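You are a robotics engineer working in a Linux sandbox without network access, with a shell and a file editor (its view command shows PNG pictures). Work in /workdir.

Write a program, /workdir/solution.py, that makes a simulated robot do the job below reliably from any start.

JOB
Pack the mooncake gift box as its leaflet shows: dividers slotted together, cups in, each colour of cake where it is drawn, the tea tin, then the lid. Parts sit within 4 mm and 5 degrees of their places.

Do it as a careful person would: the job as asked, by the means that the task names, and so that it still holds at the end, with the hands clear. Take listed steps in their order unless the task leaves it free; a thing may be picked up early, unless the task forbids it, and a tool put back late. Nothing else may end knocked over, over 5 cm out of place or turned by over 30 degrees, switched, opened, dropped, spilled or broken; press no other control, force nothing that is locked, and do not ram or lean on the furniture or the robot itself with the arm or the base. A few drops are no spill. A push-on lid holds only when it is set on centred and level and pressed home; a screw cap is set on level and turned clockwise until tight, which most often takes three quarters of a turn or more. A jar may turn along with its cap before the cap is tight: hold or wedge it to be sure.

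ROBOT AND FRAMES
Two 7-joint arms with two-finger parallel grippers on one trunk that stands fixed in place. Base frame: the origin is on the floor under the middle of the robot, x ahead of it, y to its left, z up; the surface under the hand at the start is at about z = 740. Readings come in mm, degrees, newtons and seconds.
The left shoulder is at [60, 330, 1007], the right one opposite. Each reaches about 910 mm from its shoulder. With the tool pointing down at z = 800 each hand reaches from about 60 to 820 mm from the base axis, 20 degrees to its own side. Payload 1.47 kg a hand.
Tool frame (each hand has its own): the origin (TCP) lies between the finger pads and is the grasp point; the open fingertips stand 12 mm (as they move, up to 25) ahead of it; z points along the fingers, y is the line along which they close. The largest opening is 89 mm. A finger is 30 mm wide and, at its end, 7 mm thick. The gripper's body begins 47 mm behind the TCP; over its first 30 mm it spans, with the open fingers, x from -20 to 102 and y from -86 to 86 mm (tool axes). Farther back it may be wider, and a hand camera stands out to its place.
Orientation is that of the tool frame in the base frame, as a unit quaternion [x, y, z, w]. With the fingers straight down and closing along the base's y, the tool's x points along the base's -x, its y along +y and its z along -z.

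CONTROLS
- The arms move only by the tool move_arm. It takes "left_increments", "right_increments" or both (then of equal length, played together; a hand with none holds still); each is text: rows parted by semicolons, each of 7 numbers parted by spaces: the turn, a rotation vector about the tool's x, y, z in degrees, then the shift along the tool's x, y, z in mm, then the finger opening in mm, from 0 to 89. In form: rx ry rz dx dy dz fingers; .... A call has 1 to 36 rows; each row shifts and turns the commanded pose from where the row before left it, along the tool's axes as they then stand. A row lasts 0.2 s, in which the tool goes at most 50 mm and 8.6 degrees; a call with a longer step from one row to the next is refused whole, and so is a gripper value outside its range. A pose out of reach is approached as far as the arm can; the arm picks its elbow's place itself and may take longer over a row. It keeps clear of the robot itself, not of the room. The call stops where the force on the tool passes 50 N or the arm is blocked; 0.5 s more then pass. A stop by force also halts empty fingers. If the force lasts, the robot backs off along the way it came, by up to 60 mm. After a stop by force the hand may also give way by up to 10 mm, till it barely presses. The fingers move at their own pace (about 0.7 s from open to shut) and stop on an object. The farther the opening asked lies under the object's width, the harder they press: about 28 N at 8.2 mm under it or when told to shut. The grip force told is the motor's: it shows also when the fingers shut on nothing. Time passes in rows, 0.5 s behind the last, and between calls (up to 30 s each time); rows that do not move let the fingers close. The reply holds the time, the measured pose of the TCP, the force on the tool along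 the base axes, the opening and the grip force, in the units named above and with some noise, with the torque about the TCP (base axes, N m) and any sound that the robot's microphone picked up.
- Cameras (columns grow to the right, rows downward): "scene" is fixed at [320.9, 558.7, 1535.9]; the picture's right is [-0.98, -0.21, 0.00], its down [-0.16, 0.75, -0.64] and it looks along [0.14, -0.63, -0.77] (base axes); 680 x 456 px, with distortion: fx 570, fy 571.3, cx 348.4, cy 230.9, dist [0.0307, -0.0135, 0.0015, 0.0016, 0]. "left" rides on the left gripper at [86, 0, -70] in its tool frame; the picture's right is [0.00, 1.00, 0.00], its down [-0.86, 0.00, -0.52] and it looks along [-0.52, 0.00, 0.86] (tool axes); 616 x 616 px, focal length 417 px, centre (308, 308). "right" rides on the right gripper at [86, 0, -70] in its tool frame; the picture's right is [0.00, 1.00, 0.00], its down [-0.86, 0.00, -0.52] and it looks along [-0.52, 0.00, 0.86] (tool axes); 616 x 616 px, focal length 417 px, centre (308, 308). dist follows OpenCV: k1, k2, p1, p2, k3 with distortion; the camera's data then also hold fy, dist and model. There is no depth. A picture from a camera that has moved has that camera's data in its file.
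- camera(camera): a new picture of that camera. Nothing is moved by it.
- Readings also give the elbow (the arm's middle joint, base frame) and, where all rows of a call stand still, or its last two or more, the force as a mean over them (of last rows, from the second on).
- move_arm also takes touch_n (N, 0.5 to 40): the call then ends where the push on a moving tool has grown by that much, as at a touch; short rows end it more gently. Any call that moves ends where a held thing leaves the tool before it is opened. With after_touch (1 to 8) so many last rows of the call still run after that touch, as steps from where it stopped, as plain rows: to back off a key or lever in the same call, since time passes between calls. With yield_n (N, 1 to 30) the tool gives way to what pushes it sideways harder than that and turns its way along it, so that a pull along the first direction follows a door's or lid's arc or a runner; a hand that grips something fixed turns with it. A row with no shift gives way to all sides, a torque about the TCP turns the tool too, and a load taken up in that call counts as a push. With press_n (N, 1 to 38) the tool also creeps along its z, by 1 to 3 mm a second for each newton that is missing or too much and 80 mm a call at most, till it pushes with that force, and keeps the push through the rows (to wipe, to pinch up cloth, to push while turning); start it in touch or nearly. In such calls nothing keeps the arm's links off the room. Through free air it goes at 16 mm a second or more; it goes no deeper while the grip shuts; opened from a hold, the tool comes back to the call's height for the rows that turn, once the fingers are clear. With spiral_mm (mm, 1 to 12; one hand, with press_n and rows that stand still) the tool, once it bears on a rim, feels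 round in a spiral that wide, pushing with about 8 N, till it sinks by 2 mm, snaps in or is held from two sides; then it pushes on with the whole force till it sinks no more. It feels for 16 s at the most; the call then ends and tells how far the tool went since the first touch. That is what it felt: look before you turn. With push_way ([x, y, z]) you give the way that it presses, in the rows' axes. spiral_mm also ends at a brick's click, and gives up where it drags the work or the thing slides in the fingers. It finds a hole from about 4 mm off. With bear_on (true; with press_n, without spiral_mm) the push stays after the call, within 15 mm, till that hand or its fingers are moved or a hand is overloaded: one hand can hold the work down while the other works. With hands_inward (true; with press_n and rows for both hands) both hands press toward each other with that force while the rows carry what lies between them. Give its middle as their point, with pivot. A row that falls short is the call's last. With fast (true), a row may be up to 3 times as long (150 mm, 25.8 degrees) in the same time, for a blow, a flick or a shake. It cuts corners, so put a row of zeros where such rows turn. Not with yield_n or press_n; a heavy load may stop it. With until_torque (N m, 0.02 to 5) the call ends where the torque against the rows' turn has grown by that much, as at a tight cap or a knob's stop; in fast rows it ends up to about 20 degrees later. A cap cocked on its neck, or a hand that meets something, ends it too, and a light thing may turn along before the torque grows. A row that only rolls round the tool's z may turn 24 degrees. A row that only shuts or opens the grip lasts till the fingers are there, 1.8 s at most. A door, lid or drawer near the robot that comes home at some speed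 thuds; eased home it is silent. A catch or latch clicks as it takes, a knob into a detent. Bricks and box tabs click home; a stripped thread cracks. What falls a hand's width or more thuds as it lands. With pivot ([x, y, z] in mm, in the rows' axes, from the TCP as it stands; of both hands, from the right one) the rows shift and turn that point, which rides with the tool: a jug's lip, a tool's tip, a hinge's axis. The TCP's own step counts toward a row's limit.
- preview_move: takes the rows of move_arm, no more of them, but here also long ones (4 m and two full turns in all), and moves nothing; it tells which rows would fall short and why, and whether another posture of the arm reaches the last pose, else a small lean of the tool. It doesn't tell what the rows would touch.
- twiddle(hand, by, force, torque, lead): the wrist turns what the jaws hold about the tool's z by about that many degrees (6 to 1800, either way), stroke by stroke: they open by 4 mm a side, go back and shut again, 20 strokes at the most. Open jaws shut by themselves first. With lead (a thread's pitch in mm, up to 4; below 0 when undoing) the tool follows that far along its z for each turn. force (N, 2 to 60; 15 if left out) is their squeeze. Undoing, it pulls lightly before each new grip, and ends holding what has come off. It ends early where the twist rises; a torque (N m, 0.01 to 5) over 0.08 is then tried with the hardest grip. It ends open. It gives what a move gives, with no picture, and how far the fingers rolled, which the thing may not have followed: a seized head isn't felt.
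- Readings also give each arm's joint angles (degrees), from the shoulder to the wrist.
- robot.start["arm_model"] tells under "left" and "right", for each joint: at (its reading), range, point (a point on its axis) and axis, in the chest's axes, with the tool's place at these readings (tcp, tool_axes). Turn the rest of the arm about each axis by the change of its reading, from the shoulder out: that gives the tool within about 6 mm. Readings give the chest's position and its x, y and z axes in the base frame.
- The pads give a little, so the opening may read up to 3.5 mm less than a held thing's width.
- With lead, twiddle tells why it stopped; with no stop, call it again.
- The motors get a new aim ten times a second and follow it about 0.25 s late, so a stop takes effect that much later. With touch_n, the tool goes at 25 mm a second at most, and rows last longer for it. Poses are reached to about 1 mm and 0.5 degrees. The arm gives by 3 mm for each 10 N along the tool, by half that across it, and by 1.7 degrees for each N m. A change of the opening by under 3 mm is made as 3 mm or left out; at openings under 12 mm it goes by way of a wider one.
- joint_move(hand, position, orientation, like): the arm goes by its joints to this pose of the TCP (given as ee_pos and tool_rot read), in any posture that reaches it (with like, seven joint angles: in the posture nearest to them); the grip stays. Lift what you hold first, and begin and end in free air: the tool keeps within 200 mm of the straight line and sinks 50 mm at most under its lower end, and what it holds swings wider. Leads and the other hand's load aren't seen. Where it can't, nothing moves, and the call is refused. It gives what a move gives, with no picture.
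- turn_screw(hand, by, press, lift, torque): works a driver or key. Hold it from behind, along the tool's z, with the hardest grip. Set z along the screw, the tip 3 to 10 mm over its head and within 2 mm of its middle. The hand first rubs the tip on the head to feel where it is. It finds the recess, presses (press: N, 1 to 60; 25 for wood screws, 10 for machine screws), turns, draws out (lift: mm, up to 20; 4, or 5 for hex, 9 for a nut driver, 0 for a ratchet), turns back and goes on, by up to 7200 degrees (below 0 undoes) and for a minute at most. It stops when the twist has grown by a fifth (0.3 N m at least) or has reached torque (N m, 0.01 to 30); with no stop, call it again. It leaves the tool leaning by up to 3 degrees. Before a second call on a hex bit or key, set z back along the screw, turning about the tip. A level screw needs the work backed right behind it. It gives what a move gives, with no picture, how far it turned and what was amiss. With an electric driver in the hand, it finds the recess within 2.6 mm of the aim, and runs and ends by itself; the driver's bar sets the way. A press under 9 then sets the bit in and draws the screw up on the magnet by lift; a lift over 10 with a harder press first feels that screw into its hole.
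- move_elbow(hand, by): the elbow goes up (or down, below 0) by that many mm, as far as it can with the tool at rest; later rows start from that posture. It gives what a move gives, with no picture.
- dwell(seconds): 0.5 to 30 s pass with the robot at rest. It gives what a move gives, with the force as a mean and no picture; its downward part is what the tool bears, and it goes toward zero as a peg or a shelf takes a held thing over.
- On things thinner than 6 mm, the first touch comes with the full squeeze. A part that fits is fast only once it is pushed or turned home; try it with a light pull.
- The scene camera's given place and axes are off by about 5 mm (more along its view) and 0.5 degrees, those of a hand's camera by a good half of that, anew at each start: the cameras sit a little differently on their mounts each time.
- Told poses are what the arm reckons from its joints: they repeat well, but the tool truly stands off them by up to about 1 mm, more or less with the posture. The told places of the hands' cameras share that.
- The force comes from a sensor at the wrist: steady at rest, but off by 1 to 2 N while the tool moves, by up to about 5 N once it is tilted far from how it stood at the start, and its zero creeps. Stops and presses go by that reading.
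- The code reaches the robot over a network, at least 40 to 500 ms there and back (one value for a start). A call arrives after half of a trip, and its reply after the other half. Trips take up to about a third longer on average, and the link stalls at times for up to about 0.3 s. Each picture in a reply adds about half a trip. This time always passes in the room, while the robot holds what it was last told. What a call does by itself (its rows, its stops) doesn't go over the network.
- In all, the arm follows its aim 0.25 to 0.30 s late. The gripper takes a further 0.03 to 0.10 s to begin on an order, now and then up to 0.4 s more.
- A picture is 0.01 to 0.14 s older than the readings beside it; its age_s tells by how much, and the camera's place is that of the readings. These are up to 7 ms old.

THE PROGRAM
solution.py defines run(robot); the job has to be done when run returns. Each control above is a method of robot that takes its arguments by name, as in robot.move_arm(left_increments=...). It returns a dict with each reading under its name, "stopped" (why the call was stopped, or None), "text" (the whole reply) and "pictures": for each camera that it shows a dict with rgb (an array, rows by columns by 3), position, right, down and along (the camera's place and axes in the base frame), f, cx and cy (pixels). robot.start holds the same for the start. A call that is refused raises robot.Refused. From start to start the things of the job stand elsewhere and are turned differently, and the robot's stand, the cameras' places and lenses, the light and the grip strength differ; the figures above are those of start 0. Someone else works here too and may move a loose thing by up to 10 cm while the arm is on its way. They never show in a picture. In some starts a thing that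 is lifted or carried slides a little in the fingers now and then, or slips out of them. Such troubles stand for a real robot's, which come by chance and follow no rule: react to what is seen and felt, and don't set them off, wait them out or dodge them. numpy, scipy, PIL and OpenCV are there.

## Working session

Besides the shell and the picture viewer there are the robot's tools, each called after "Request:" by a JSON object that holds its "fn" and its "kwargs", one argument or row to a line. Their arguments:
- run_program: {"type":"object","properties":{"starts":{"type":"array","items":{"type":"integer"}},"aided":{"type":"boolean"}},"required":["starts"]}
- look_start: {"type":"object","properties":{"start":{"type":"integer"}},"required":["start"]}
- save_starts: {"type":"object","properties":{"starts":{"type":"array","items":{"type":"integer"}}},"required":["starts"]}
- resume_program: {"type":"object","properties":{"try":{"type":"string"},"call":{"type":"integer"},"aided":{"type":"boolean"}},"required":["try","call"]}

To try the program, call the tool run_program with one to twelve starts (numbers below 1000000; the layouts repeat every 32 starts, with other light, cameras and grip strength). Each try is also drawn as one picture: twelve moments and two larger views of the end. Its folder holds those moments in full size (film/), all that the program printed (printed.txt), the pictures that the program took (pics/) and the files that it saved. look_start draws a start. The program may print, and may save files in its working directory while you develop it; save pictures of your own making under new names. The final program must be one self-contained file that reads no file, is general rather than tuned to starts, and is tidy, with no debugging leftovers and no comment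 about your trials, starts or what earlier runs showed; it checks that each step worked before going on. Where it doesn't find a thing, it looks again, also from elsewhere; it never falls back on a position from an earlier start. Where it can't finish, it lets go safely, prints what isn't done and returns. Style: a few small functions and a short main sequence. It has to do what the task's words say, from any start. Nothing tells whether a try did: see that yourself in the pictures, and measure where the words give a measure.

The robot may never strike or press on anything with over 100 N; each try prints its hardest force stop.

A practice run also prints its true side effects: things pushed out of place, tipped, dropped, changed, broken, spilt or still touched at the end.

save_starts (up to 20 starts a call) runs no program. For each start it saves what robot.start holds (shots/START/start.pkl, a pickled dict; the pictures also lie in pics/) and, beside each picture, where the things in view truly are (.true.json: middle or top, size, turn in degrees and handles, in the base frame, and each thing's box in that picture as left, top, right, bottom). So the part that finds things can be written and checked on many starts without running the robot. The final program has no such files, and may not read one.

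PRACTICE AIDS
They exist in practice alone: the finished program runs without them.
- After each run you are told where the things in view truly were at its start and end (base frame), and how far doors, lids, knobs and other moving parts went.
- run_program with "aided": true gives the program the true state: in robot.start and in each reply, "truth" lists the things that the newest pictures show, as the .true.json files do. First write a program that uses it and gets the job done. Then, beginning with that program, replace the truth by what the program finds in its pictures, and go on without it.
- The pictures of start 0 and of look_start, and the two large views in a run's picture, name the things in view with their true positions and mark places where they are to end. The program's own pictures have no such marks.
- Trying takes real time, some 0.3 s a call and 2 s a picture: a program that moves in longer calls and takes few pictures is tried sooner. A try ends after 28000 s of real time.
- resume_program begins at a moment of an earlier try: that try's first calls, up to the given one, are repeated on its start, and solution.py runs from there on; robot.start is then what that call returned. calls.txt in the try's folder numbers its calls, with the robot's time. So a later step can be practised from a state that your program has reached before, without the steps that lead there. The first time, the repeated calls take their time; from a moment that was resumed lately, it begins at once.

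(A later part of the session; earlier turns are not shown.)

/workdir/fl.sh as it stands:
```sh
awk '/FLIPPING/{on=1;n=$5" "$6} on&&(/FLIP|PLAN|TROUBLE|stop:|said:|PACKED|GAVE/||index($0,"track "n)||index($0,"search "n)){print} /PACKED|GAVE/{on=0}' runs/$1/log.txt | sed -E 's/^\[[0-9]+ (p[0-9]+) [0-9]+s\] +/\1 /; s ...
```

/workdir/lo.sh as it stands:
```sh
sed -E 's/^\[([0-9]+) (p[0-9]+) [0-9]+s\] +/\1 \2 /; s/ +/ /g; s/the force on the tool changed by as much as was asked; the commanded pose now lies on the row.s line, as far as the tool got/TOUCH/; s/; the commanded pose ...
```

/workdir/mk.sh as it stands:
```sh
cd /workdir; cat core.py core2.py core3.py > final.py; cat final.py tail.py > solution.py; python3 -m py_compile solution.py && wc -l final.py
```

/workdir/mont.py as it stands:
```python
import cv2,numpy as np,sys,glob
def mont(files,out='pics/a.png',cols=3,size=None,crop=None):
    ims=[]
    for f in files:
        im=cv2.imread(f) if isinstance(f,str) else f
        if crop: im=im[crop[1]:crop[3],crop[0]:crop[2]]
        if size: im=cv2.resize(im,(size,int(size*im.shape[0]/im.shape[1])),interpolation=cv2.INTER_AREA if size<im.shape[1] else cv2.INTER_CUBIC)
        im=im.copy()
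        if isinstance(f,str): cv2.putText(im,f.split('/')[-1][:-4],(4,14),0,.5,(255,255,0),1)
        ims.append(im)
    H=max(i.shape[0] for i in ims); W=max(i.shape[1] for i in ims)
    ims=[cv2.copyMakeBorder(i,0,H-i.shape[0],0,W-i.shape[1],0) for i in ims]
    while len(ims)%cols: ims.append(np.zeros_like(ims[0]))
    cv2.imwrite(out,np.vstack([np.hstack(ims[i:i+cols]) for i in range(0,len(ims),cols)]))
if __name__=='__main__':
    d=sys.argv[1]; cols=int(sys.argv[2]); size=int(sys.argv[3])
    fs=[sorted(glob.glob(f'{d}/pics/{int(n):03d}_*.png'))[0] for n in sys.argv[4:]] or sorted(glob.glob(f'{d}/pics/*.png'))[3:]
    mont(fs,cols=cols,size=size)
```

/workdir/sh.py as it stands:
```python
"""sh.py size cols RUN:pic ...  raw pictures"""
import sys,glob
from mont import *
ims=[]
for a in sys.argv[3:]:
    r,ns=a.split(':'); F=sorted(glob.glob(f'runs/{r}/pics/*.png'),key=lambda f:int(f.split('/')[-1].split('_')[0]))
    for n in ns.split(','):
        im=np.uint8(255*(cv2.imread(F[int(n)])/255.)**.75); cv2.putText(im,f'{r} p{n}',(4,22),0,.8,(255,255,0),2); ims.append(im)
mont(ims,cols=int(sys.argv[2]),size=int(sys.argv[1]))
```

```bash
cd /workdir && python3 ev.py '043*'; for r in 043_start4 043_start13; do echo == $r; sh fl.sh $r 300 | grep -E "FLIP|PLAN|TROUBLE|PACKED|said|search" | sed -E 's/lean [0-9]+ \[.*\] to/to/' | cut -c1-90; done; sh lo.sh 043_start13 | awk '/PLAN lid/{on=1} on' | cut -c1-170 | head -50
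```

```text
runs/043_start13 15 worst ('cake cup', 4) 1.3 dz 0.0 tilt 0 yaw 0.0 all [1.3 1.2 1.2 1.1 1.  1. ]
runs/043_start4 15 worst ('cake cup', 1) 2.2 dz 0.0 tilt 0 yaw 1.0 all [2.2 2.2 2.1 1.6 1.4 1.4]
== 043_start4
p115 FLIPPING pink cake
p119 PLAN pink cake right to [ 606.6 -216.1 777.1]
p127 PLAN pink cake right to [ 714.4 -209. 775.8]
p133 FLIPPED pink cake
p137 PLAN pink cake right to [ 606.6 -216.1 777.1]
p147 PLAN pink cake right to [ 714.4 -209. 775.8]
p155 PLAN pink cake right to [629.4 11.2 775.5]
p161 PACKED pink cake
p180 FLIPPING white cake
p187 PLAN white cake right to [ 606.6 -216.1 777.1]
p193 FLIPPED white cake
p197 PLAN white cake right to [ 714.4 -209. 775.8]
p205 PLAN white cake right to [ 606.6 -216.1 777.1]
p213 PLAN white cake right to [ 714.4 -209. 775.8]
p221 PLAN white cake right to [560. -66.7 775.5]
p227 PACKED white cake
p243 FLIPPING tea tin
p247 PLAN tea tin right to [ 606.6 -218.8 783.3]
p253 TROUBLE the tea tin is not where it was thought to be
p263 search tea tin [ 604.4 -203.8 780.6] 93
p268 PLAN tea tin right to [ 714.4 -210.3 784.4]
p274 FLIPPED tea tin
p276 PLAN tea tin right to [ 606.6 -218.8 783.3]
p282 TROUBLE the tea tin is not where it was thought to be
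p292 search tea tin [ 604.8 -199.8 778.2] 89
p297 PLAN tea tin right to [ 714.4 -210.3 784.4]
p305 PLAN tea tin right to [555.3 6.1 780. ]
p311 PACKED tea tin
== 043_start13
p96 FLIPPING yellow cake
p103 PLAN yellow cake right to [ 721. -184.5 777.1]
p111 PLAN yellow cake right to [ 616.6 -246.7 775.8]
p117 FLIPPED yellow cake
p121 PLAN yellow cake right to [ 722.7 -212.4 777.1]
p129 PLAN yellow cake right to [ 616.6 -246.7 775.8]
p137 PLAN yellow cake right to [589.8 -76.8 775.5]
p143 PACKED yellow cake
p151 FLIPPING green cake
p153 PLAN green cake right to [ 616.6 -246.9 777.1]
p163 PLAN green cake right to [ 722.7 -212.2 775.8]
p169 FLIPPED green cake
p171 PLAN green cake right to [ 616.6 -246.9 777.1]
p179 PLAN green cake right to [ 722.7 -212.2 775.8]
p187 PLAN green cake right to [579.8 68.7 775.5]
p193 PACKED green cake
p201 FLIPPING purple cake
p205 PLAN purple cake right to [ 586.3 -192.7 777.1]
p211 TROUBLE the purple cake is not where it was thought to be
p226 PLAN purple cake right to [ 695.8 -213.8 775.8]
p232 FLIPPED purple cake
p236 PLAN purple cake right to [ 586.3 -192.7 777.1]
p244 PLAN purple cake right to [ 672.2 -271.4 775.8]
p252 PLAN purple cake right to [505.3 63.7 775.5]
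p258 PACKED purple cake
923 p271 PLAN lid left lean 0 [ -9. 282.7 535.2] [-34.7 308.4 522.2] to [547.4 -7.1 793.5]
929 p271 grip 0 (1.8s): 24.0 28.0 [661.9 235.1 803.5] [0.0, -0.1, 0.0]
932 p272 held lid 0.81 moved [ 0.2 -0.3 1.8] [ 0.2 -0.1 -0.6] [546.4 -7.2 872.4] tilt 0 ERR [ 0.4 -1.2 0.9] truetilt 0 dyaw 6.1 | guess [546.2 -6.9 870.6] tilt 0 ERR [ 0.
937 p272 stop: stopped in row 8 (left hand): TOUCH [548.3, -7.3, 850.9] [0.3, 0.2, -0.1]
943 p272 stop: stopped in row 6 (left hand): TOUCH [549.7, -7.1, 850.6] [0.6, -0.4, -0.5]
949 p272 stop: stopped in row 6 (left hand): TOUCH [548.8, -5.5, 850.5] [0.3, -0.4, -0.1]
952 p272 stop: stopped in row 5 (left hand): TOUCH [546.4, -5.9, 851.0] [0.1, -0.2, -1.2]
958 p272 stop: stopped in row 6 (left hand): TOUCH [546.3, -8.6, 850.6] [0.2, -0.2, 0.4]
964 p272 stop: stopped in row 6 (left hand): TOUCH [547.9, -7.9, 850.4] [0.2, 0.0, -0.3]
970 p272 stop: stopped in row 6 (left hand): TOUCH [547.2, -7.4, 850.2] [-0.1, -0.3, 0.3]
976 p272 stop: stopped in row 5 (left hand): TOUCH [549.3, -6.1, 850.0] [0.0, -0.3, -0.3]
982 p272 stop: stopped in row 5 (left hand): TOUCH [550.7, -4.2, 849.8] [-0.1, 0.1, 0.3]
983 p272 TROUBLE the lid does not go down
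989 p272 grip 40 (1.5s): 39.7 0.1 [661.7 234.6 804.7] [0.4, -0.3, -0.4]
1001 p276 track lid True 0.81/0.45/0.65 [662.2 235.7 761.5] tilt 0 ERR [ 1.2 -0.3 0. ] truetilt 0 dyaw -0.1
1001 p276 track box True 0.79/0.79/0.76 [548. -6.2 776. ] tilt 0 ERR [-0. 0.8 0. ] truetilt 0 dyaw -0.2
1007 p279 rebox 0.94/0.93 [-0.4 -0.2] [547.5 -6.4 776. ] tilt 0 ERR [-0.5 0.6 0. ] truetilt 0 dyaw -0.1
1014 p282 rebox 0.95/0.94 [-0.1 -0.7] [547.5 -7.1 776. ] tilt 0 ERR [-0.5 -0.1 0. ] truetilt 0 dyaw -0.3
1014 p282 track lid True 0.81/0.45/0.65 [662.2 235.7 761.5] tilt 0 ERR [ 1.2 -0.3 0. ] truetilt 0 dyaw -0.2
1018 p284 track lid True 0.89/0.92/0.64 [661.5 237.1 761.5] tilt 0 ERR [0.5 1.1 0. ] truetilt 0 dyaw -0.2
1018 p284 PLAN lid left lean 0 [ -8.8 94.6 534.4] [-34.7 128.4 522.2] to [547.5 -7.1 793.5]
1024 p284 grip 0 (1.7s): 24.0 27.5 [661.8 237.2 803.4] [0.0, 0.0, 0.1]
1027 p285 held lid 0.99 moved [-0.1 -0. 0.9] [-0.2 -0.2 0.1] [546.6 -6.9 870.9] tilt 0 ERR [-0.5 1.1 1.4] truetilt 0 dyaw -0.4 | guess [546.7 -6.9 870. ] tilt 0 ERR [-0.3
1033 p285 grip 40 (1.6s): 40.0 0.1 [547.8 -6.8 834.4] [0.4, -0.1, -0.1]
1038 p287 track lid True 0.90/0.86/0.74 [547.6 -6.9 793.5] tilt 0 ERR [-0.4 1.1 0. ] truetilt 0 dyaw -0.5 togoal [0.2 0.1 0. ]
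1038 p287 PACKED lid
1039 p287 END cpu 54.048415186
```

```bash
cd /workdir && sh mk.sh && cp final.py solution.py && cp final.py final_v3.py && python3 -m py_compile solution.py && cmp final.py solution.py && cat vf.py
```

```text
871 final.py
"""vf.py RUNGLOB: measures the packed box in the last open-box pictures of (unaided) runs; sheet -> pics/a.png"""
import sys,glob,json,types
from final import *
from mont import mont
np.set_printoptions(suppress=True,precision=1,linewidth=200)
CAM=np.eye(4); CAM[:3,:3]=np.transpose([[0,1,0],[-.8552,0,-.5183],[-.5183,0,.8552]]); CAM[:3,3]=86,0,-70
def load(d):
    F=sorted(glob.glob(d+'/pics/*.png'),key=lambda f:int(f.split('/')[-1].split('_')[0]))[3:]
    arms={s:types.SimpleNamespace(side=s,mount=np.eye(4),doubt=6.,greys=[],reply={s+'_finger_gap':89}) for s in('left','right')}
    def view(i):
        f=F[i]; p=json.load(open(f[:-3]+'json')); p['rgb']=cv2.imread(f)[...,::-1]
        a=arms[f.split('_')[-1][:-4]]; T=shift(*p['position']); T[:3,:3]=np.transpose([p['right'],p['down'],p['along']])
        a.pose=T@inv(CAM); v=View(p,a); v.bgr=cv2.imread(f); return v
    return F,view
def check(d):
    F,view=load(d); b=Bench(); V=[view(i) for i in range(4)]
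    b.find(b.board,V); b.update([b.lid],V); b.find(b.box,V)
    for k in (4,10):
        V=[view(i) for i in range(k,k+6)]; a=V[0].arm
        for _ in 0,1:
            f=fit(b.box,b.box.pose,V,(10,10,0,0,0,5,9,9,9,.9,.9,.9)); b.put(b.box,f.pose); a.mount,a.doubt=a.mount@f.mount,0
    first=b.box.pose; L=[view(i) for i in range(len(F)-16,len(F))]
    good=[]
    for v in L[:-3]:
        px=v.project(apply(first,b.box.points))
        if px.min()>5 and px.max()<610 and v.eye()[2]>1020: good.append(v)
    good=good[-6:]
    b.put(b.box,fit(b.box,first,good,(10,10,0,0,0,5)).pose)
    for p in b.parts[:-1]: p.pose=b.goal(p); p.seen=True
    res=[]
    for p in b.parts[:-1]:
        f=b.best_fit(p,p.pose,good); m=inv(b.goal(p))@f.pose; t,y=tilt_and_yaw(m)
        res.append((p.name,f.score,norm(m[:3,3]*([0,1,1] if p.kind in DIVIDERS else 1)),norm(t),abs((y+45)%90-45)*(p.kind.symmetry>=90)))
    b.lid.pose=b.goal(b.lid); f=b.best_fit(b.lid,b.lid.pose,L[-2:]); m=inv(b.goal(b.lid))@f.pose; t,y=tilt_and_yaw(m)
    res.append(('lid',f.score,norm(m[:3,3]),norm(t),abs(y)))
    R=np.array([r[1:] for r in res])
    print(d[5:],len(good),'box',b.box.pose[:2,3],'div',R[:3,1].max().round(1),'cups',R[3:8,1].max().round(1),'cakes',R[8:13,1].max().round(1),'tin',R[13,1].round(1),'lid',R[14,1].round(1),
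          'tilt',R[:,2].max().round(1),'yaw',R[:,3].max().round(1),'minscore',R[:3,0].min().round(2),R[3:8,0].min().round(2),R[8:,0].min().round(2),flush=True)
    for r in res:
        if r[2]>3.5 or r[3]>4 or r[4]>4: print('    !!',r[0],np.array(r[1:]).round(2))
    v=min(good,key=lambda v:norm(v.eye()[:2]-b.box.pose[:2,3]))
    xs,ys=np.arange(95,-95,-.55),np.arange(125,-125,-.55)
    im=np.uint8(255*(sample(v.bgr,v.project(apply(b.box.pose,grid(xs,ys,[16]).reshape(len(xs),len(ys),3))))/255.)**.7)
    cv2.putText(im,d.split('start')[1],(4,20),0,.7,(255,255,0),2); return im
ims=[check(d) for p in sys.argv[1].split(',') for d in sorted(glob.glob('runs/'+p))]
ims+=[ims[0]*0]*(-len(ims)%4)
cv2.imwrite('pics/a.png',np.vstack([np.hstack(ims[i:i+4]) for i in range(0,len(ims),4)]))
```

Request:
{"fn": "run_program", "kwargs": {
  "starts": [1024,1025,1026,1027,1028,1029,1030,1031,1032,1033,1034,1035]
}}

```text
start 1024: the program ran to its end; ended at 897 s after 503 calls; force stops 0; side effects: none; picture: runs/044_start1024/film.png
truly, at the start (base frame, mm): long divider middle [491.0, 171.0, 770.0], turned -90.0 degrees; short divider middle [401.0, 170.0, 770.0], turned -90.0 degrees; short divider middle [446.0, 170.0, 770.0], turned -90.0 degrees; cake cup middle [658.0, -20.0, 761.0], turned -88.0 degrees; mooncake middle [468.0, -248.0, 767.0], turned 80.0 degrees; cake cup middle [685.0, -125.0, 761.0], turned 90.0 degrees; mooncake middle [365.0, -252.0, 765.0], turned -161.0 degrees; cake cup middle [656.0, -214.0, 761.0], turned 37.0 degrees; mooncake middle [560.0, -333.0, 767.0], turned -158.0 degrees; cake cup middle [388.0, -363.0, 761.0], turned 70.0 degrees; mooncake middle [389.0, -466.0, 762.0], turned 56.0 degrees; cake cup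 middle [588.0, -430.0, 761.0], turned 180.0 degrees; mooncake middle [548.0, -244.0, 767.0], turned -33.0 degrees; tea tin middle [709.0, -413.0, 772.0], turned 94.0 degrees; mooncake box lid middle [616.0, 157.0, 774.0], turned -90.0 degrees; mooncake box middle [488.0, -79.0, 776.0], turned -90.0 degrees
truly, at the end (base frame, mm): mooncake box lid middle [487.0, -78.0, 806.0], turned -89.0 degrees; staff t-shirt middle [705.0, 455.0, 784.0], its own corners (two of the hem, then the upper outer ends) [[611.0, 445.0, 744.0], [716.0, 474.0, 742.0], [626.0, 325.0, 752.0], [635.0, 514.0, 741.0]], the middle of its top edge [816.0, 423.0, 745.0], 12% lying open

start 1025: the program ran to its end; ended at 1081 s after 579 calls; force stops 0; side effects: none; picture: runs/044_start1025/film.png
truly, at the start (base frame, mm): long divider middle [550.0, 258.0, 770.0], turned -90.0 degrees; short divider middle [460.0, 259.0, 770.0], turned -90.0 degrees; short divider middle [505.0, 258.0, 770.0], turned -90.0 degrees; cake cup middle [693.0, 52.0, 761.0], turned -90.0 degrees; mooncake middle [570.0, -349.0, 767.0], turned 83.0 degrees; cake cup middle [725.0, -93.0, 761.0], turned 170.0 degrees; mooncake middle [571.0, -193.0, 767.0], turned 162.0 degrees; cake cup middle [763.0, -374.0, 758.0], turned 80.0 degrees; mooncake middle [765.0, -282.0, 767.0], turned 82.0 degrees; cake cup middle [652.0, -215.0, 761.0], turned 127.0 degrees; mooncake middle [467.0, -316.0, 767.0], turned -34.0 degrees; cake cup middle [656.0, -330.0, 761.0], turned -99.0 degrees; mooncake middle [431.0, -33.0, 767.0], turned -178.0 degrees; tea tin middle [481.0, -236.0, 772.0], turned -90.0 degrees; mooncake box lid middle [675.0, 242.0, 774.0], turned -90.0 degrees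; mooncake box middle [543.0, 8.0, 776.0], turned -90.0 degrees
truly, at the end (base frame, mm): mooncake box lid middle [543.0, 8.0, 806.0], turned -90.0 degrees
yellow cake: stopped in row 7 (right hand): the held thing left the tool; the commanded pose is now the measured one

start 1026: the program ran to its end; ended at 1030 s after 588 calls; force stops 0; side effects: none; picture: runs/044_start1026/film.png
truly, at the start (base frame, mm): long divider middle [542.0, 150.0, 770.0], turned -90.0 degrees; short divider middle [452.0, 150.0, 770.0], turned -90.0 degrees; short divider middle [497.0, 150.0, 770.0], turned -90.0 degrees; cake cup middle [722.0, -55.0, 761.0], turned 18.0 degrees; mooncake middle [572.0, -433.0, 767.0], turned 77.0 degrees; cake cup middle [666.0, -153.0, 761.0], turned -78.0 degrees; mooncake middle [574.0, -250.0, 767.0], turned 95.0 degrees; cake cup middle [688.0, -235.0, 761.0], turned -90.0 degrees; mooncake middle [562.0, -361.0, 767.0], turned 62.0 degrees; cake cup middle [682.0, -344.0, 761.0], turned -117.0 degrees; mooncake middle [409.0, -450.0, 763.0], turned -148.0 degrees; cake cup middle [658.0, -447.0, 761.0], turned 140.0 degrees; mooncake middle [762.0, -355.0, 767.0], turned -92.0 degrees; tea tin middle [478.0, -345.0, 772.0], turned -90.0 degrees; mooncake box lid middle [667.0, 135.0, 774.0], turned -90.0 degrees; mooncake box middle [538.0, -100.0, 776.0], turned -90.0 degrees
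truly, at the end (base frame, mm): mooncake box lid middle [538.0, -99.0, 806.0], turned -89.0 degrees
green cake: stopped in row 9 (right hand): the held thing left the tool; the commanded pose is now the measured one

start 1027: the program ran to its end; ended at 942 s after 524 calls; force stops 0; side effects: none; picture: runs/044_start1027/film.png
truly, at the start (base frame, mm): long divider middle [516.0, 132.0, 770.0], turned -92.0 degrees; short divider middle [426.0, 136.0, 770.0], turned -92.0 degrees; short divider middle [471.0, 134.0, 770.0], turned -92.0 degrees; cake cup middle [652.0, -95.0, 761.0], turned 167.0 degrees; mooncake middle [524.0, -498.0, 765.0], turned -169.0 degrees; cake cup middle [649.0, -169.0, 761.0], turned -92.0 degrees; mooncake middle [362.0, -400.0, 764.0], turned 151.0 degrees; cake cup middle [651.0, -251.0, 761.0], turned 147.0 degrees; mooncake middle [559.0, -373.0, 767.0], turned -142.0 degrees; cake cup middle [725.0, -397.0, 758.0], turned 15.0 degrees; mooncake middle [444.0, -497.0, 764.0], turned 173.0 degrees; cake cup middle [638.0, -439.0, 761.0], turned -92.0 degrees; mooncake middle [519.0, -284.0, 767.0], turned -12.0 degrees; tea tin middle [464.0, -381.0, 772.0], turned 124.0 degrees; mooncake box lid middle [639.0, 133.0, 774.0], turned -92.0 degrees; mooncake box middle [501.0, -118.0, 776.0], turned -92.0 degrees
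truly, at the end (base frame, mm): mooncake box lid middle [502.0, -117.0, 806.0], turned -92.0 degrees; mooncake box middle [501.0, -117.0, 776.0], turned -92.0 degrees

start 1028: the program ran to its end; ended at 1163 s after 529 calls; force stops 0; side effects: none; picture: runs/044_start1028/film.png
truly, at the start (base frame, mm): long divider middle [582.0, 258.0, 770.0], turned -86.0 degrees; short divider middle [492.0, 252.0, 770.0], turned -86.0 degrees; short divider middle [537.0, 255.0, 770.0], turned -86.0 degrees; cake cup middle [716.0, 64.0, 761.0], turned 110.0 degrees; mooncake middle [580.0, -353.0, 767.0], turned 108.0 degrees; cake cup middle [766.0, -24.0, 761.0], turned 97.0 degrees; mooncake middle [465.0, -37.0, 762.0], turned -10.0 degrees; cake cup middle [762.0, -104.0, 761.0], turned -65.0 degrees; mooncake middle [556.0, -183.0, 767.0], turned 169.0 degrees; cake cup middle [756.0, -207.0, 761.0], turned -86.0 degrees; mooncake middle [759.0, -331.0, 767.0], turned -92.0 degrees; cake cup middle [836.0, -296.0, 761.0], turned 133.0 degrees; tea tin middle [479.0, -326.0, 767.0], turned 180.0 degrees; mooncake box lid middle [708.0, 251.0, 774.0], turned -86.0 degrees; mooncake box middle [592.0, 8.0, 776.0], turned -86.0 degrees; mooncake board middle [647.0, 11.0, 751.0], turned -86.0 degrees
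truly, at the end (base frame, mm): mooncake box lid middle [591.0, 10.0, 806.0], turned -87.0 degrees

start 1029: the program ran to its end; ended at 873 s after 488 calls; force stops 0; side effects: none; picture: runs/044_start1029/film.png
truly, at the start (base frame, mm): long divider middle [534.0, 270.0, 770.0], turned -85.0 degrees; short divider middle [444.0, 262.0, 770.0], turned -85.0 degrees; short divider middle [489.0, 266.0, 770.0], turned -85.0 degrees; cake cup middle [695.0, 77.0, 761.0], turned -85.0 degrees; mooncake middle [645.0, -342.0, 767.0], turned -110.0 degrees; cake cup middle [685.0, -8.0, 761.0], turned 105.0 degrees; mooncake middle [486.0, -154.0, 767.0], turned -72.0 degrees; cake cup middle [728.0, -104.0, 761.0], turned 40.0 degrees; mooncake middle [625.0, -216.0, 767.0], turned 33.0 degrees; cake cup middle [711.0, -256.0, 761.0], turned -172.0 degrees; mooncake middle [519.0, -364.0, 764.0], turned -57.0 degrees; cake cup middle [803.0, -311.0, 761.0], turned -138.0 degrees; mooncake middle [617.0, -135.0, 767.0], turned -115.0 degrees; tea tin middle [508.0, -229.0, 772.0], turned -85.0 degrees; mooncake box lid middle [660.0, 264.0, 774.0], turned -85.0 degrees; mooncake box middle [549.0, 20.0, 776.0], turned -85.0 degrees
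truly, at the end (base frame, mm): mooncake box lid middle [549.0, 21.0, 806.0], turned -85.0 degrees

start 1030: the program ran to its end; ended at 910 s after 486 calls; force stops 0; side effects: none; picture: runs/044_start1030/film.png
truly, at the start (base frame, mm): long divider middle [530.0, 246.0, 770.0], turned -96.0 degrees; short divider middle [441.0, 254.0, 770.0], turned -96.0 degrees; short divider middle [486.0, 250.0, 770.0], turned -96.0 degrees; cake cup middle [654.0, 27.0, 761.0], turned -96.0 degrees; mooncake middle [504.0, -390.0, 763.0], turned -123.0 degrees; cake cup middle [686.0, -72.0, 761.0], turned 174.0 degrees; mooncake middle [382.0, -151.0, 767.0], turned 18.0 degrees; cake cup middle [637.0, -152.0, 761.0], turned -96.0 degrees; mooncake middle [528.0, -247.0, 767.0], turned 19.0 degrees; cake cup middle [696.0, -379.0, 759.0], turned -85.0 degrees; mooncake middle [339.0, -325.0, 763.0], turned 13.0 degrees; cake cup middle [687.0, -282.0, 761.0], turned -87.0 degrees; mooncake middle [373.0, -26.0, 764.0], turned 74.0 degrees; tea tin middle [417.0, -241.0, 772.0], turned -96.0 degrees; mooncake box lid middle [653.0, 218.0, 774.0], turned -96.0 degrees; mooncake box middle [501.0, -3.0, 776.0], turned -96.0 degrees
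truly, at the end (base frame, mm): mooncake box lid middle [501.0, -4.0, 806.0], turned -95.0 degrees

start 1031: the program ran to its end; ended at 1050 s after 538 calls; force stops 0; side effects: none; picture: runs/044_start1031/film.png
truly, at the start (base frame, mm): long divider middle [506.0, 254.0, 770.0], turned -85.0 degrees; short divider middle [417.0, 246.0, 770.0], turned -85.0 degrees; short divider middle [461.0, 250.0, 770.0], turned -85.0 degrees; cake cup middle [667.0, 61.0, 761.0], turned -85.0 degrees; mooncake middle [614.0, -319.0, 767.0], turned 180.0 degrees; cake cup middle [675.0, -29.0, 761.0], turned -85.0 degrees; mooncake middle [411.0, -178.0, 764.0], turned 8.0 degrees; cake cup middle [682.0, -118.0, 761.0], turned -85.0 degrees; mooncake middle [777.0, -242.0, 764.0], turned -15.0 degrees; cake cup middle [666.0, -200.0, 761.0], turned 125.0 degrees; mooncake middle [481.0, -370.0, 767.0], turned 157.0 degrees; cake cup middle [745.0, -332.0, 761.0], turned -132.0 degrees; mooncake middle [563.0, -213.0, 767.0], turned -41.0 degrees; tea tin middle [481.0, -245.0, 772.0], turned -85.0 degrees; mooncake box lid middle [632.0, 249.0, 774.0], turned -85.0 degrees; mooncake box middle [522.0, 4.0, 776.0], turned -85.0 degrees
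truly, at the end (base frame, mm): mooncake box lid middle [521.0, 5.0, 806.0], turned -86.0 degrees; staff t-shirt middle [700.0, 553.0, 784.0], its own corners (two of the hem, then the upper outer ends) [[606.0, 536.0, 744.0], [709.0, 573.0, 742.0], [630.0, 417.0, 752.0], [626.0, 607.0, 741.0]], the middle of its top edge [813.0, 529.0, 745.0], 12% lying open

start 1032: the program ran to its end; ended at 973 s after 552 calls; force stops 0; side effects: none; picture: runs/044_start1032/film.png
truly, at the start (base frame, mm): long divider middle [549.0, 221.0, 770.0], turned -88.0 degrees; short divider middle [459.0, 217.0, 770.0], turned -88.0 degrees; short divider middle [504.0, 219.0, 770.0], turned -88.0 degrees; cake cup middle [703.0, 22.0, 761.0], turned -88.0 degrees; mooncake middle [593.0, -353.0, 767.0], turned -88.0 degrees; cake cup middle [728.0, -57.0, 761.0], turned -23.0 degrees; mooncake middle [429.0, -148.0, 763.0], turned 44.0 degrees; cake cup middle [741.0, -160.0, 761.0], turned -113.0 degrees; mooncake middle [600.0, -287.0, 767.0], turned -15.0 degrees; cake cup middle [586.0, -195.0, 761.0], turned -92.0 degrees; mooncake middle [490.0, -384.0, 767.0], turned -134.0 degrees; cake cup middle [762.0, -394.0, 761.0], turned 32.0 degrees; mooncake middle [759.0, -313.0, 767.0], turned -2.0 degrees; tea tin middle [505.0, -277.0, 772.0], turned -88.0 degrees; mooncake box lid middle [675.0, 211.0, 774.0], turned -88.0 degrees; mooncake box middle [555.0, -29.0, 776.0], turned -88.0 degrees
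truly, at the end (base frame, mm): mooncake box lid middle [555.0, -30.0, 806.0], turned -87.0 degrees

start 1033: the program ran to its end; ended at 1178 s after 509 calls; force stops 0; side effects: none; picture: runs/044_start1033/film.png
truly, at the start (base frame, mm): long divider middle [470.0, 324.0, 770.0], turned -87.0 degrees; short divider middle [380.0, 319.0, 770.0], turned -87.0 degrees; short divider middle [425.0, 321.0, 770.0], turned -87.0 degrees; cake cup middle [626.0, 127.0, 761.0], turned -87.0 degrees; mooncake middle [520.0, -249.0, 767.0], turned -87.0 degrees; cake cup middle [630.0, 37.0, 761.0], turned -87.0 degrees; mooncake middle [427.0, -94.0, 767.0], turned -67.0 degrees; cake cup middle [673.0, -93.0, 761.0], turned -98.0 degrees; mooncake middle [584.0, -164.0, 767.0], turned 86.0 degrees; cake cup middle [724.0, -174.0, 759.0], turned 73.0 degrees; mooncake middle [435.0, -254.0, 767.0], turned -27.0 degrees; cake cup middle [596.0, -274.0, 761.0], turned 75.0 degrees; mooncake middle [545.0, -97.0, 767.0], turned 9.0 degrees; tea tin middle [431.0, -174.0, 772.0], turned -87.0 degrees; mooncake box lid middle [596.0, 315.0, 774.0], turned -87.0 degrees; mooncake box middle [478.0, 74.0, 776.0], turned -87.0 degrees
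truly, at the end (base frame, mm): mooncake box lid middle [477.0, 72.0, 806.0], turned -87.0 degrees
short divider: stopped in row 6 (left hand): the held thing left the tool; the commanded pose is now the measured one

start 1034: the program ran to its end; ended at 922 s after 502 calls; force stops 0; side effects: none; picture: runs/044_start1034/film.png
truly, at the start (base frame, mm): long divider middle [497.0, 311.0, 770.0], turned -87.0 degrees; short divider middle [407.0, 306.0, 770.0], turned -87.0 degrees; short divider middle [452.0, 308.0, 770.0], turned -87.0 degrees; cake cup middle [674.0, 119.0, 761.0], turned 22.0 degrees; mooncake middle [486.0, -291.0, 767.0], turned -9.0 degrees; cake cup middle [660.0, 25.0, 761.0], turned -87.0 degrees; mooncake middle [389.0, -73.0, 764.0], turned 168.0 degrees; cake cup middle [665.0, -64.0, 761.0], turned -87.0 degrees; mooncake middle [547.0, -182.0, 767.0], turned -47.0 degrees; cake cup middle [671.0, -154.0, 761.0], turned -87.0 degrees; mooncake middle [396.0, -268.0, 762.0], turned 144.0 degrees; cake cup middle [763.0, -296.0, 759.0], turned -173.0 degrees; mooncake middle [621.0, -253.0, 767.0], turned 121.0 degrees; tea tin middle [544.0, -101.0, 772.0], turned 30.0 degrees; mooncake box lid middle [623.0, 304.0, 774.0], turned -87.0 degrees; mooncake box middle [507.0, 61.0, 776.0], turned -87.0 degrees
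truly, at the end (base frame, mm): mooncake box lid middle [508.0, 62.0, 806.0], turned -86.0 degrees

start 1035: the program ran to its end; ended at 980 s after 517 calls; force stops 0; side effects: none; picture: runs/044_start1035/film.png
truly, at the start (base frame, mm): long divider middle [617.0, 91.0, 770.0], turned -95.0 degrees; short divider middle [528.0, 99.0, 770.0], turned -95.0 degrees; short divider middle [572.0, 95.0, 770.0], turned -95.0 degrees; cake cup middle [769.0, -120.0, 761.0], turned 62.0 degrees; mooncake middle [616.0, -502.0, 767.0], turned 61.0 degrees; cake cup middle [734.0, -217.0, 761.0], turned -95.0 degrees; mooncake middle [446.0, -314.0, 763.0], turned 126.0 degrees; cake cup middle [706.0, -548.0, 759.0], turned -11.0 degrees; mooncake middle [489.0, -518.0, 767.0], turned -115.0 degrees; cake cup middle [734.0, -324.0, 761.0], turned 39.0 degrees; mooncake middle [452.0, -230.0, 763.0], turned -16.0 degrees; cake cup middle [763.0, -476.0, 761.0], turned 87.0 degrees; mooncake middle [631.0, -328.0, 767.0], turned -90.0 degrees; tea tin middle [467.0, -434.0, 772.0], turned 12.0 degrees; mooncake box lid middle [740.0, 64.0, 774.0], turned -95.0 degrees; mooncake box middle [589.0, -158.0, 776.0], turned -95.0 degrees
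truly, at the end (base frame, mm): mooncake box lid middle [590.0, -159.0, 806.0], turned -96.0 degrees; mooncake box middle [589.0, -158.0, 776.0], turned -96.0 degrees
```

```bash
cd /workdir && python3 vf.py '044*'
```

```text
044_start1024 6 box [487.5 -78.4] div 0.3 cups 1.0 cakes 1.3 tin 0.2 lid 0.2 tilt 0.0 yaw 0.6 minscore 0.52 0.46 0.75
044_start1025 6 box [543.    7.2] div 0.8 cups 2.4 cakes 1.3 tin 0.6 lid 0.8 tilt 0.0 yaw 0.6 minscore 0.46 0.42 0.72
044_start1026 6 box [538.8 -99.1] div 0.6 cups 1.1 cakes 1.1 tin 0.7 lid 0.6 tilt 0.0 yaw 2.8 minscore 0.56 0.33 0.69
044_start1027 6 box [ 500.7 -118. ] div 0.3 cups 1.8 cakes 1.9 tin 1.1 lid 1.1 tilt 0.0 yaw 0.7 minscore 0.53 0.39 0.67
044_start1028 6 box [591.1   9.6] div 0.5 cups 1.6 cakes 0.9 tin 0.5 lid 1.0 tilt 0.0 yaw 2.2 minscore 0.55 0.44 0.73
044_start1029 6 box [549.4  20.8] div 0.9 cups 0.8 cakes 1.4 tin 1.6 lid 1.1 tilt 0.0 yaw 2.0 minscore 0.53 0.39 0.63
044_start1030 6 box [501.4  -2. ] div 0.1 cups 1.7 cakes 1.2 tin 1.1 lid 0.9 tilt 0.0 yaw 0.9 minscore 0.59 0.48 0.41
044_start1031 6 box [521.1   3.9] div 0.2 cups 1.1 cakes 1.6 tin 1.2 lid 0.4 tilt 0.0 yaw 0.8 minscore 0.53 0.45 0.72
044_start1032 6 box [555.1 -31. ] div 0.7 cups 1.9 cakes 2.6 tin 1.3 lid 0.3 tilt 0.0 yaw 1.0 minscore 0.5 0.43 0.74
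044_start1033 6 box [477.7  72.5] div 0.9 cups 1.8 cakes 1.8 tin 0.6 lid 1.5 tilt 0.0 yaw 0.7 minscore 0.58 0.47 0.78
044_start1034 6 box [506.9  62.2] div 0.4 cups 1.2 cakes 1.0 tin 1.0 lid 0.8 tilt 0.0 yaw 0.6 minscore 0.61 0.49 0.44
044_start1035 6 box [ 589.7 -158.2] div 0.9 cups 1.0 cakes 1.6 tin 0.5 lid 1.4 tilt 0.0 yaw 1.2 minscore 0.48 0.44 0.63
```

View /workdir/pics/a.png

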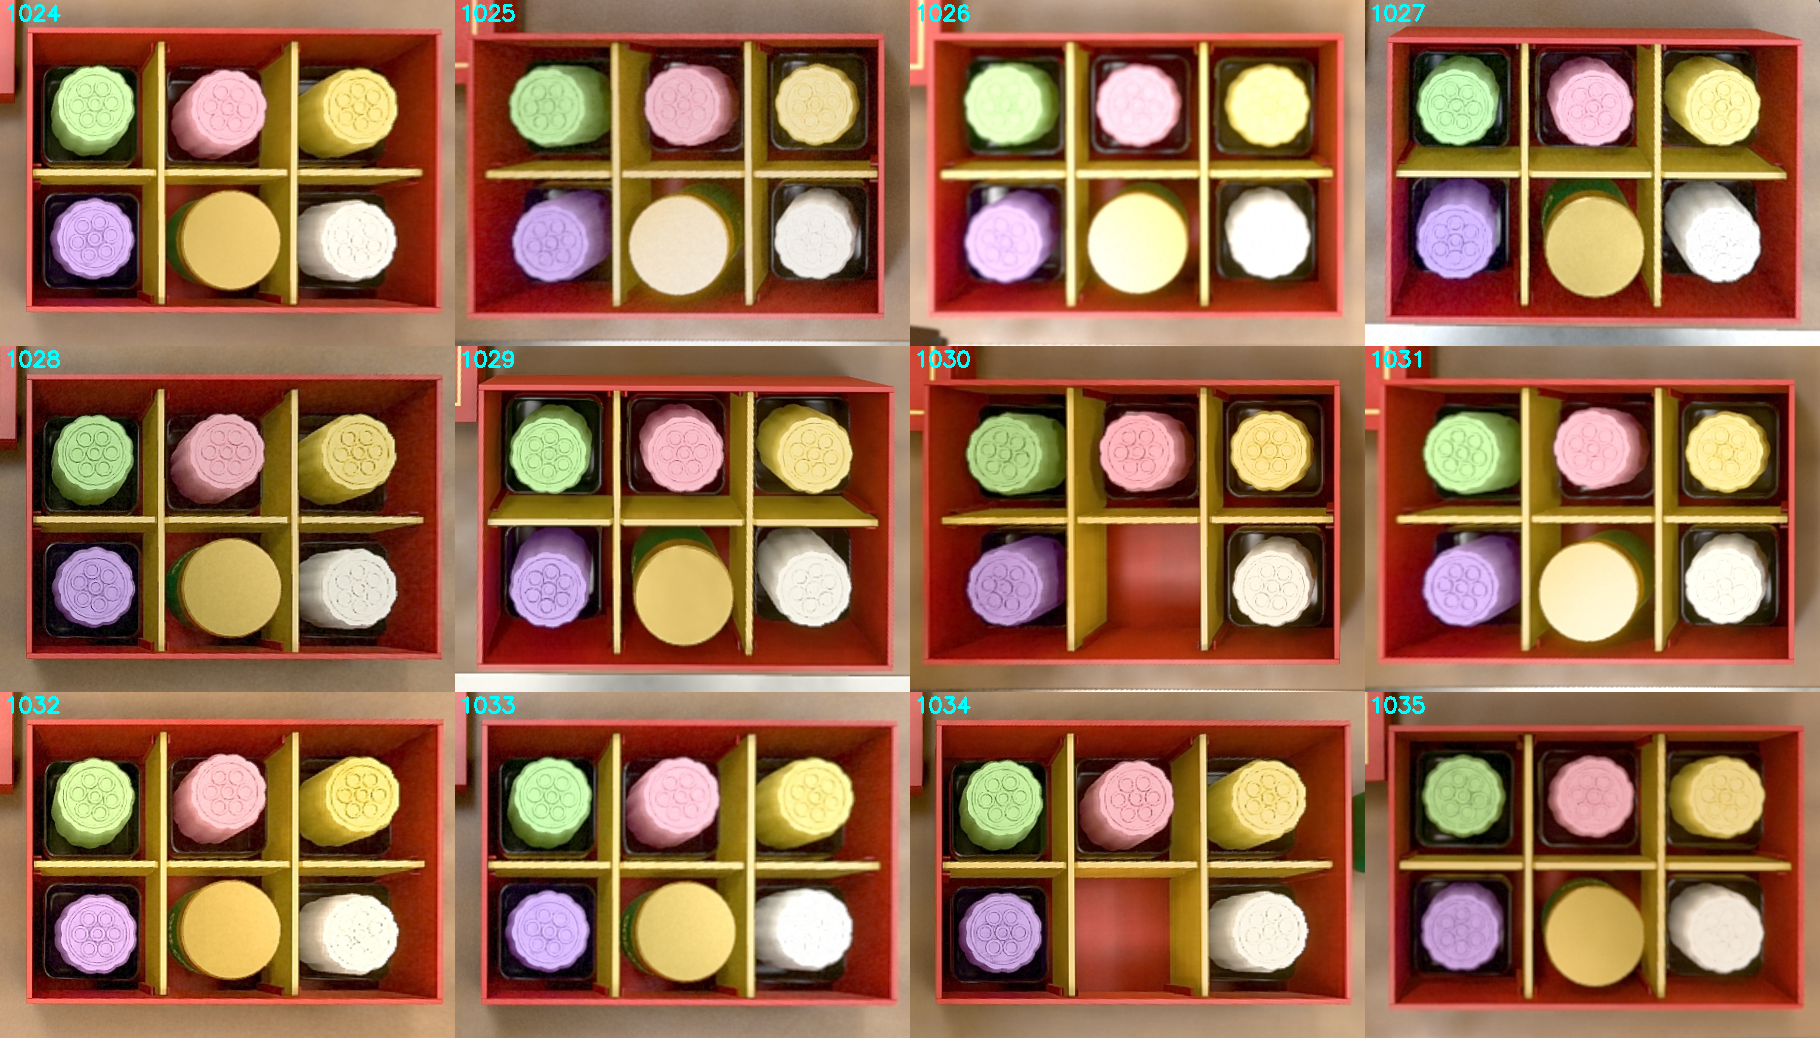

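```bash
cd /workdir && sed -i 's/v=min(good,key=/v=min(good[-3:],key=/' vf.py && python3 sh.py 300 6 044_start1030:-9,-8,-7,-6,-3,-1 044_start1034:-9,-8,-7,-6,-3,-1
```

```text
(no output)
```

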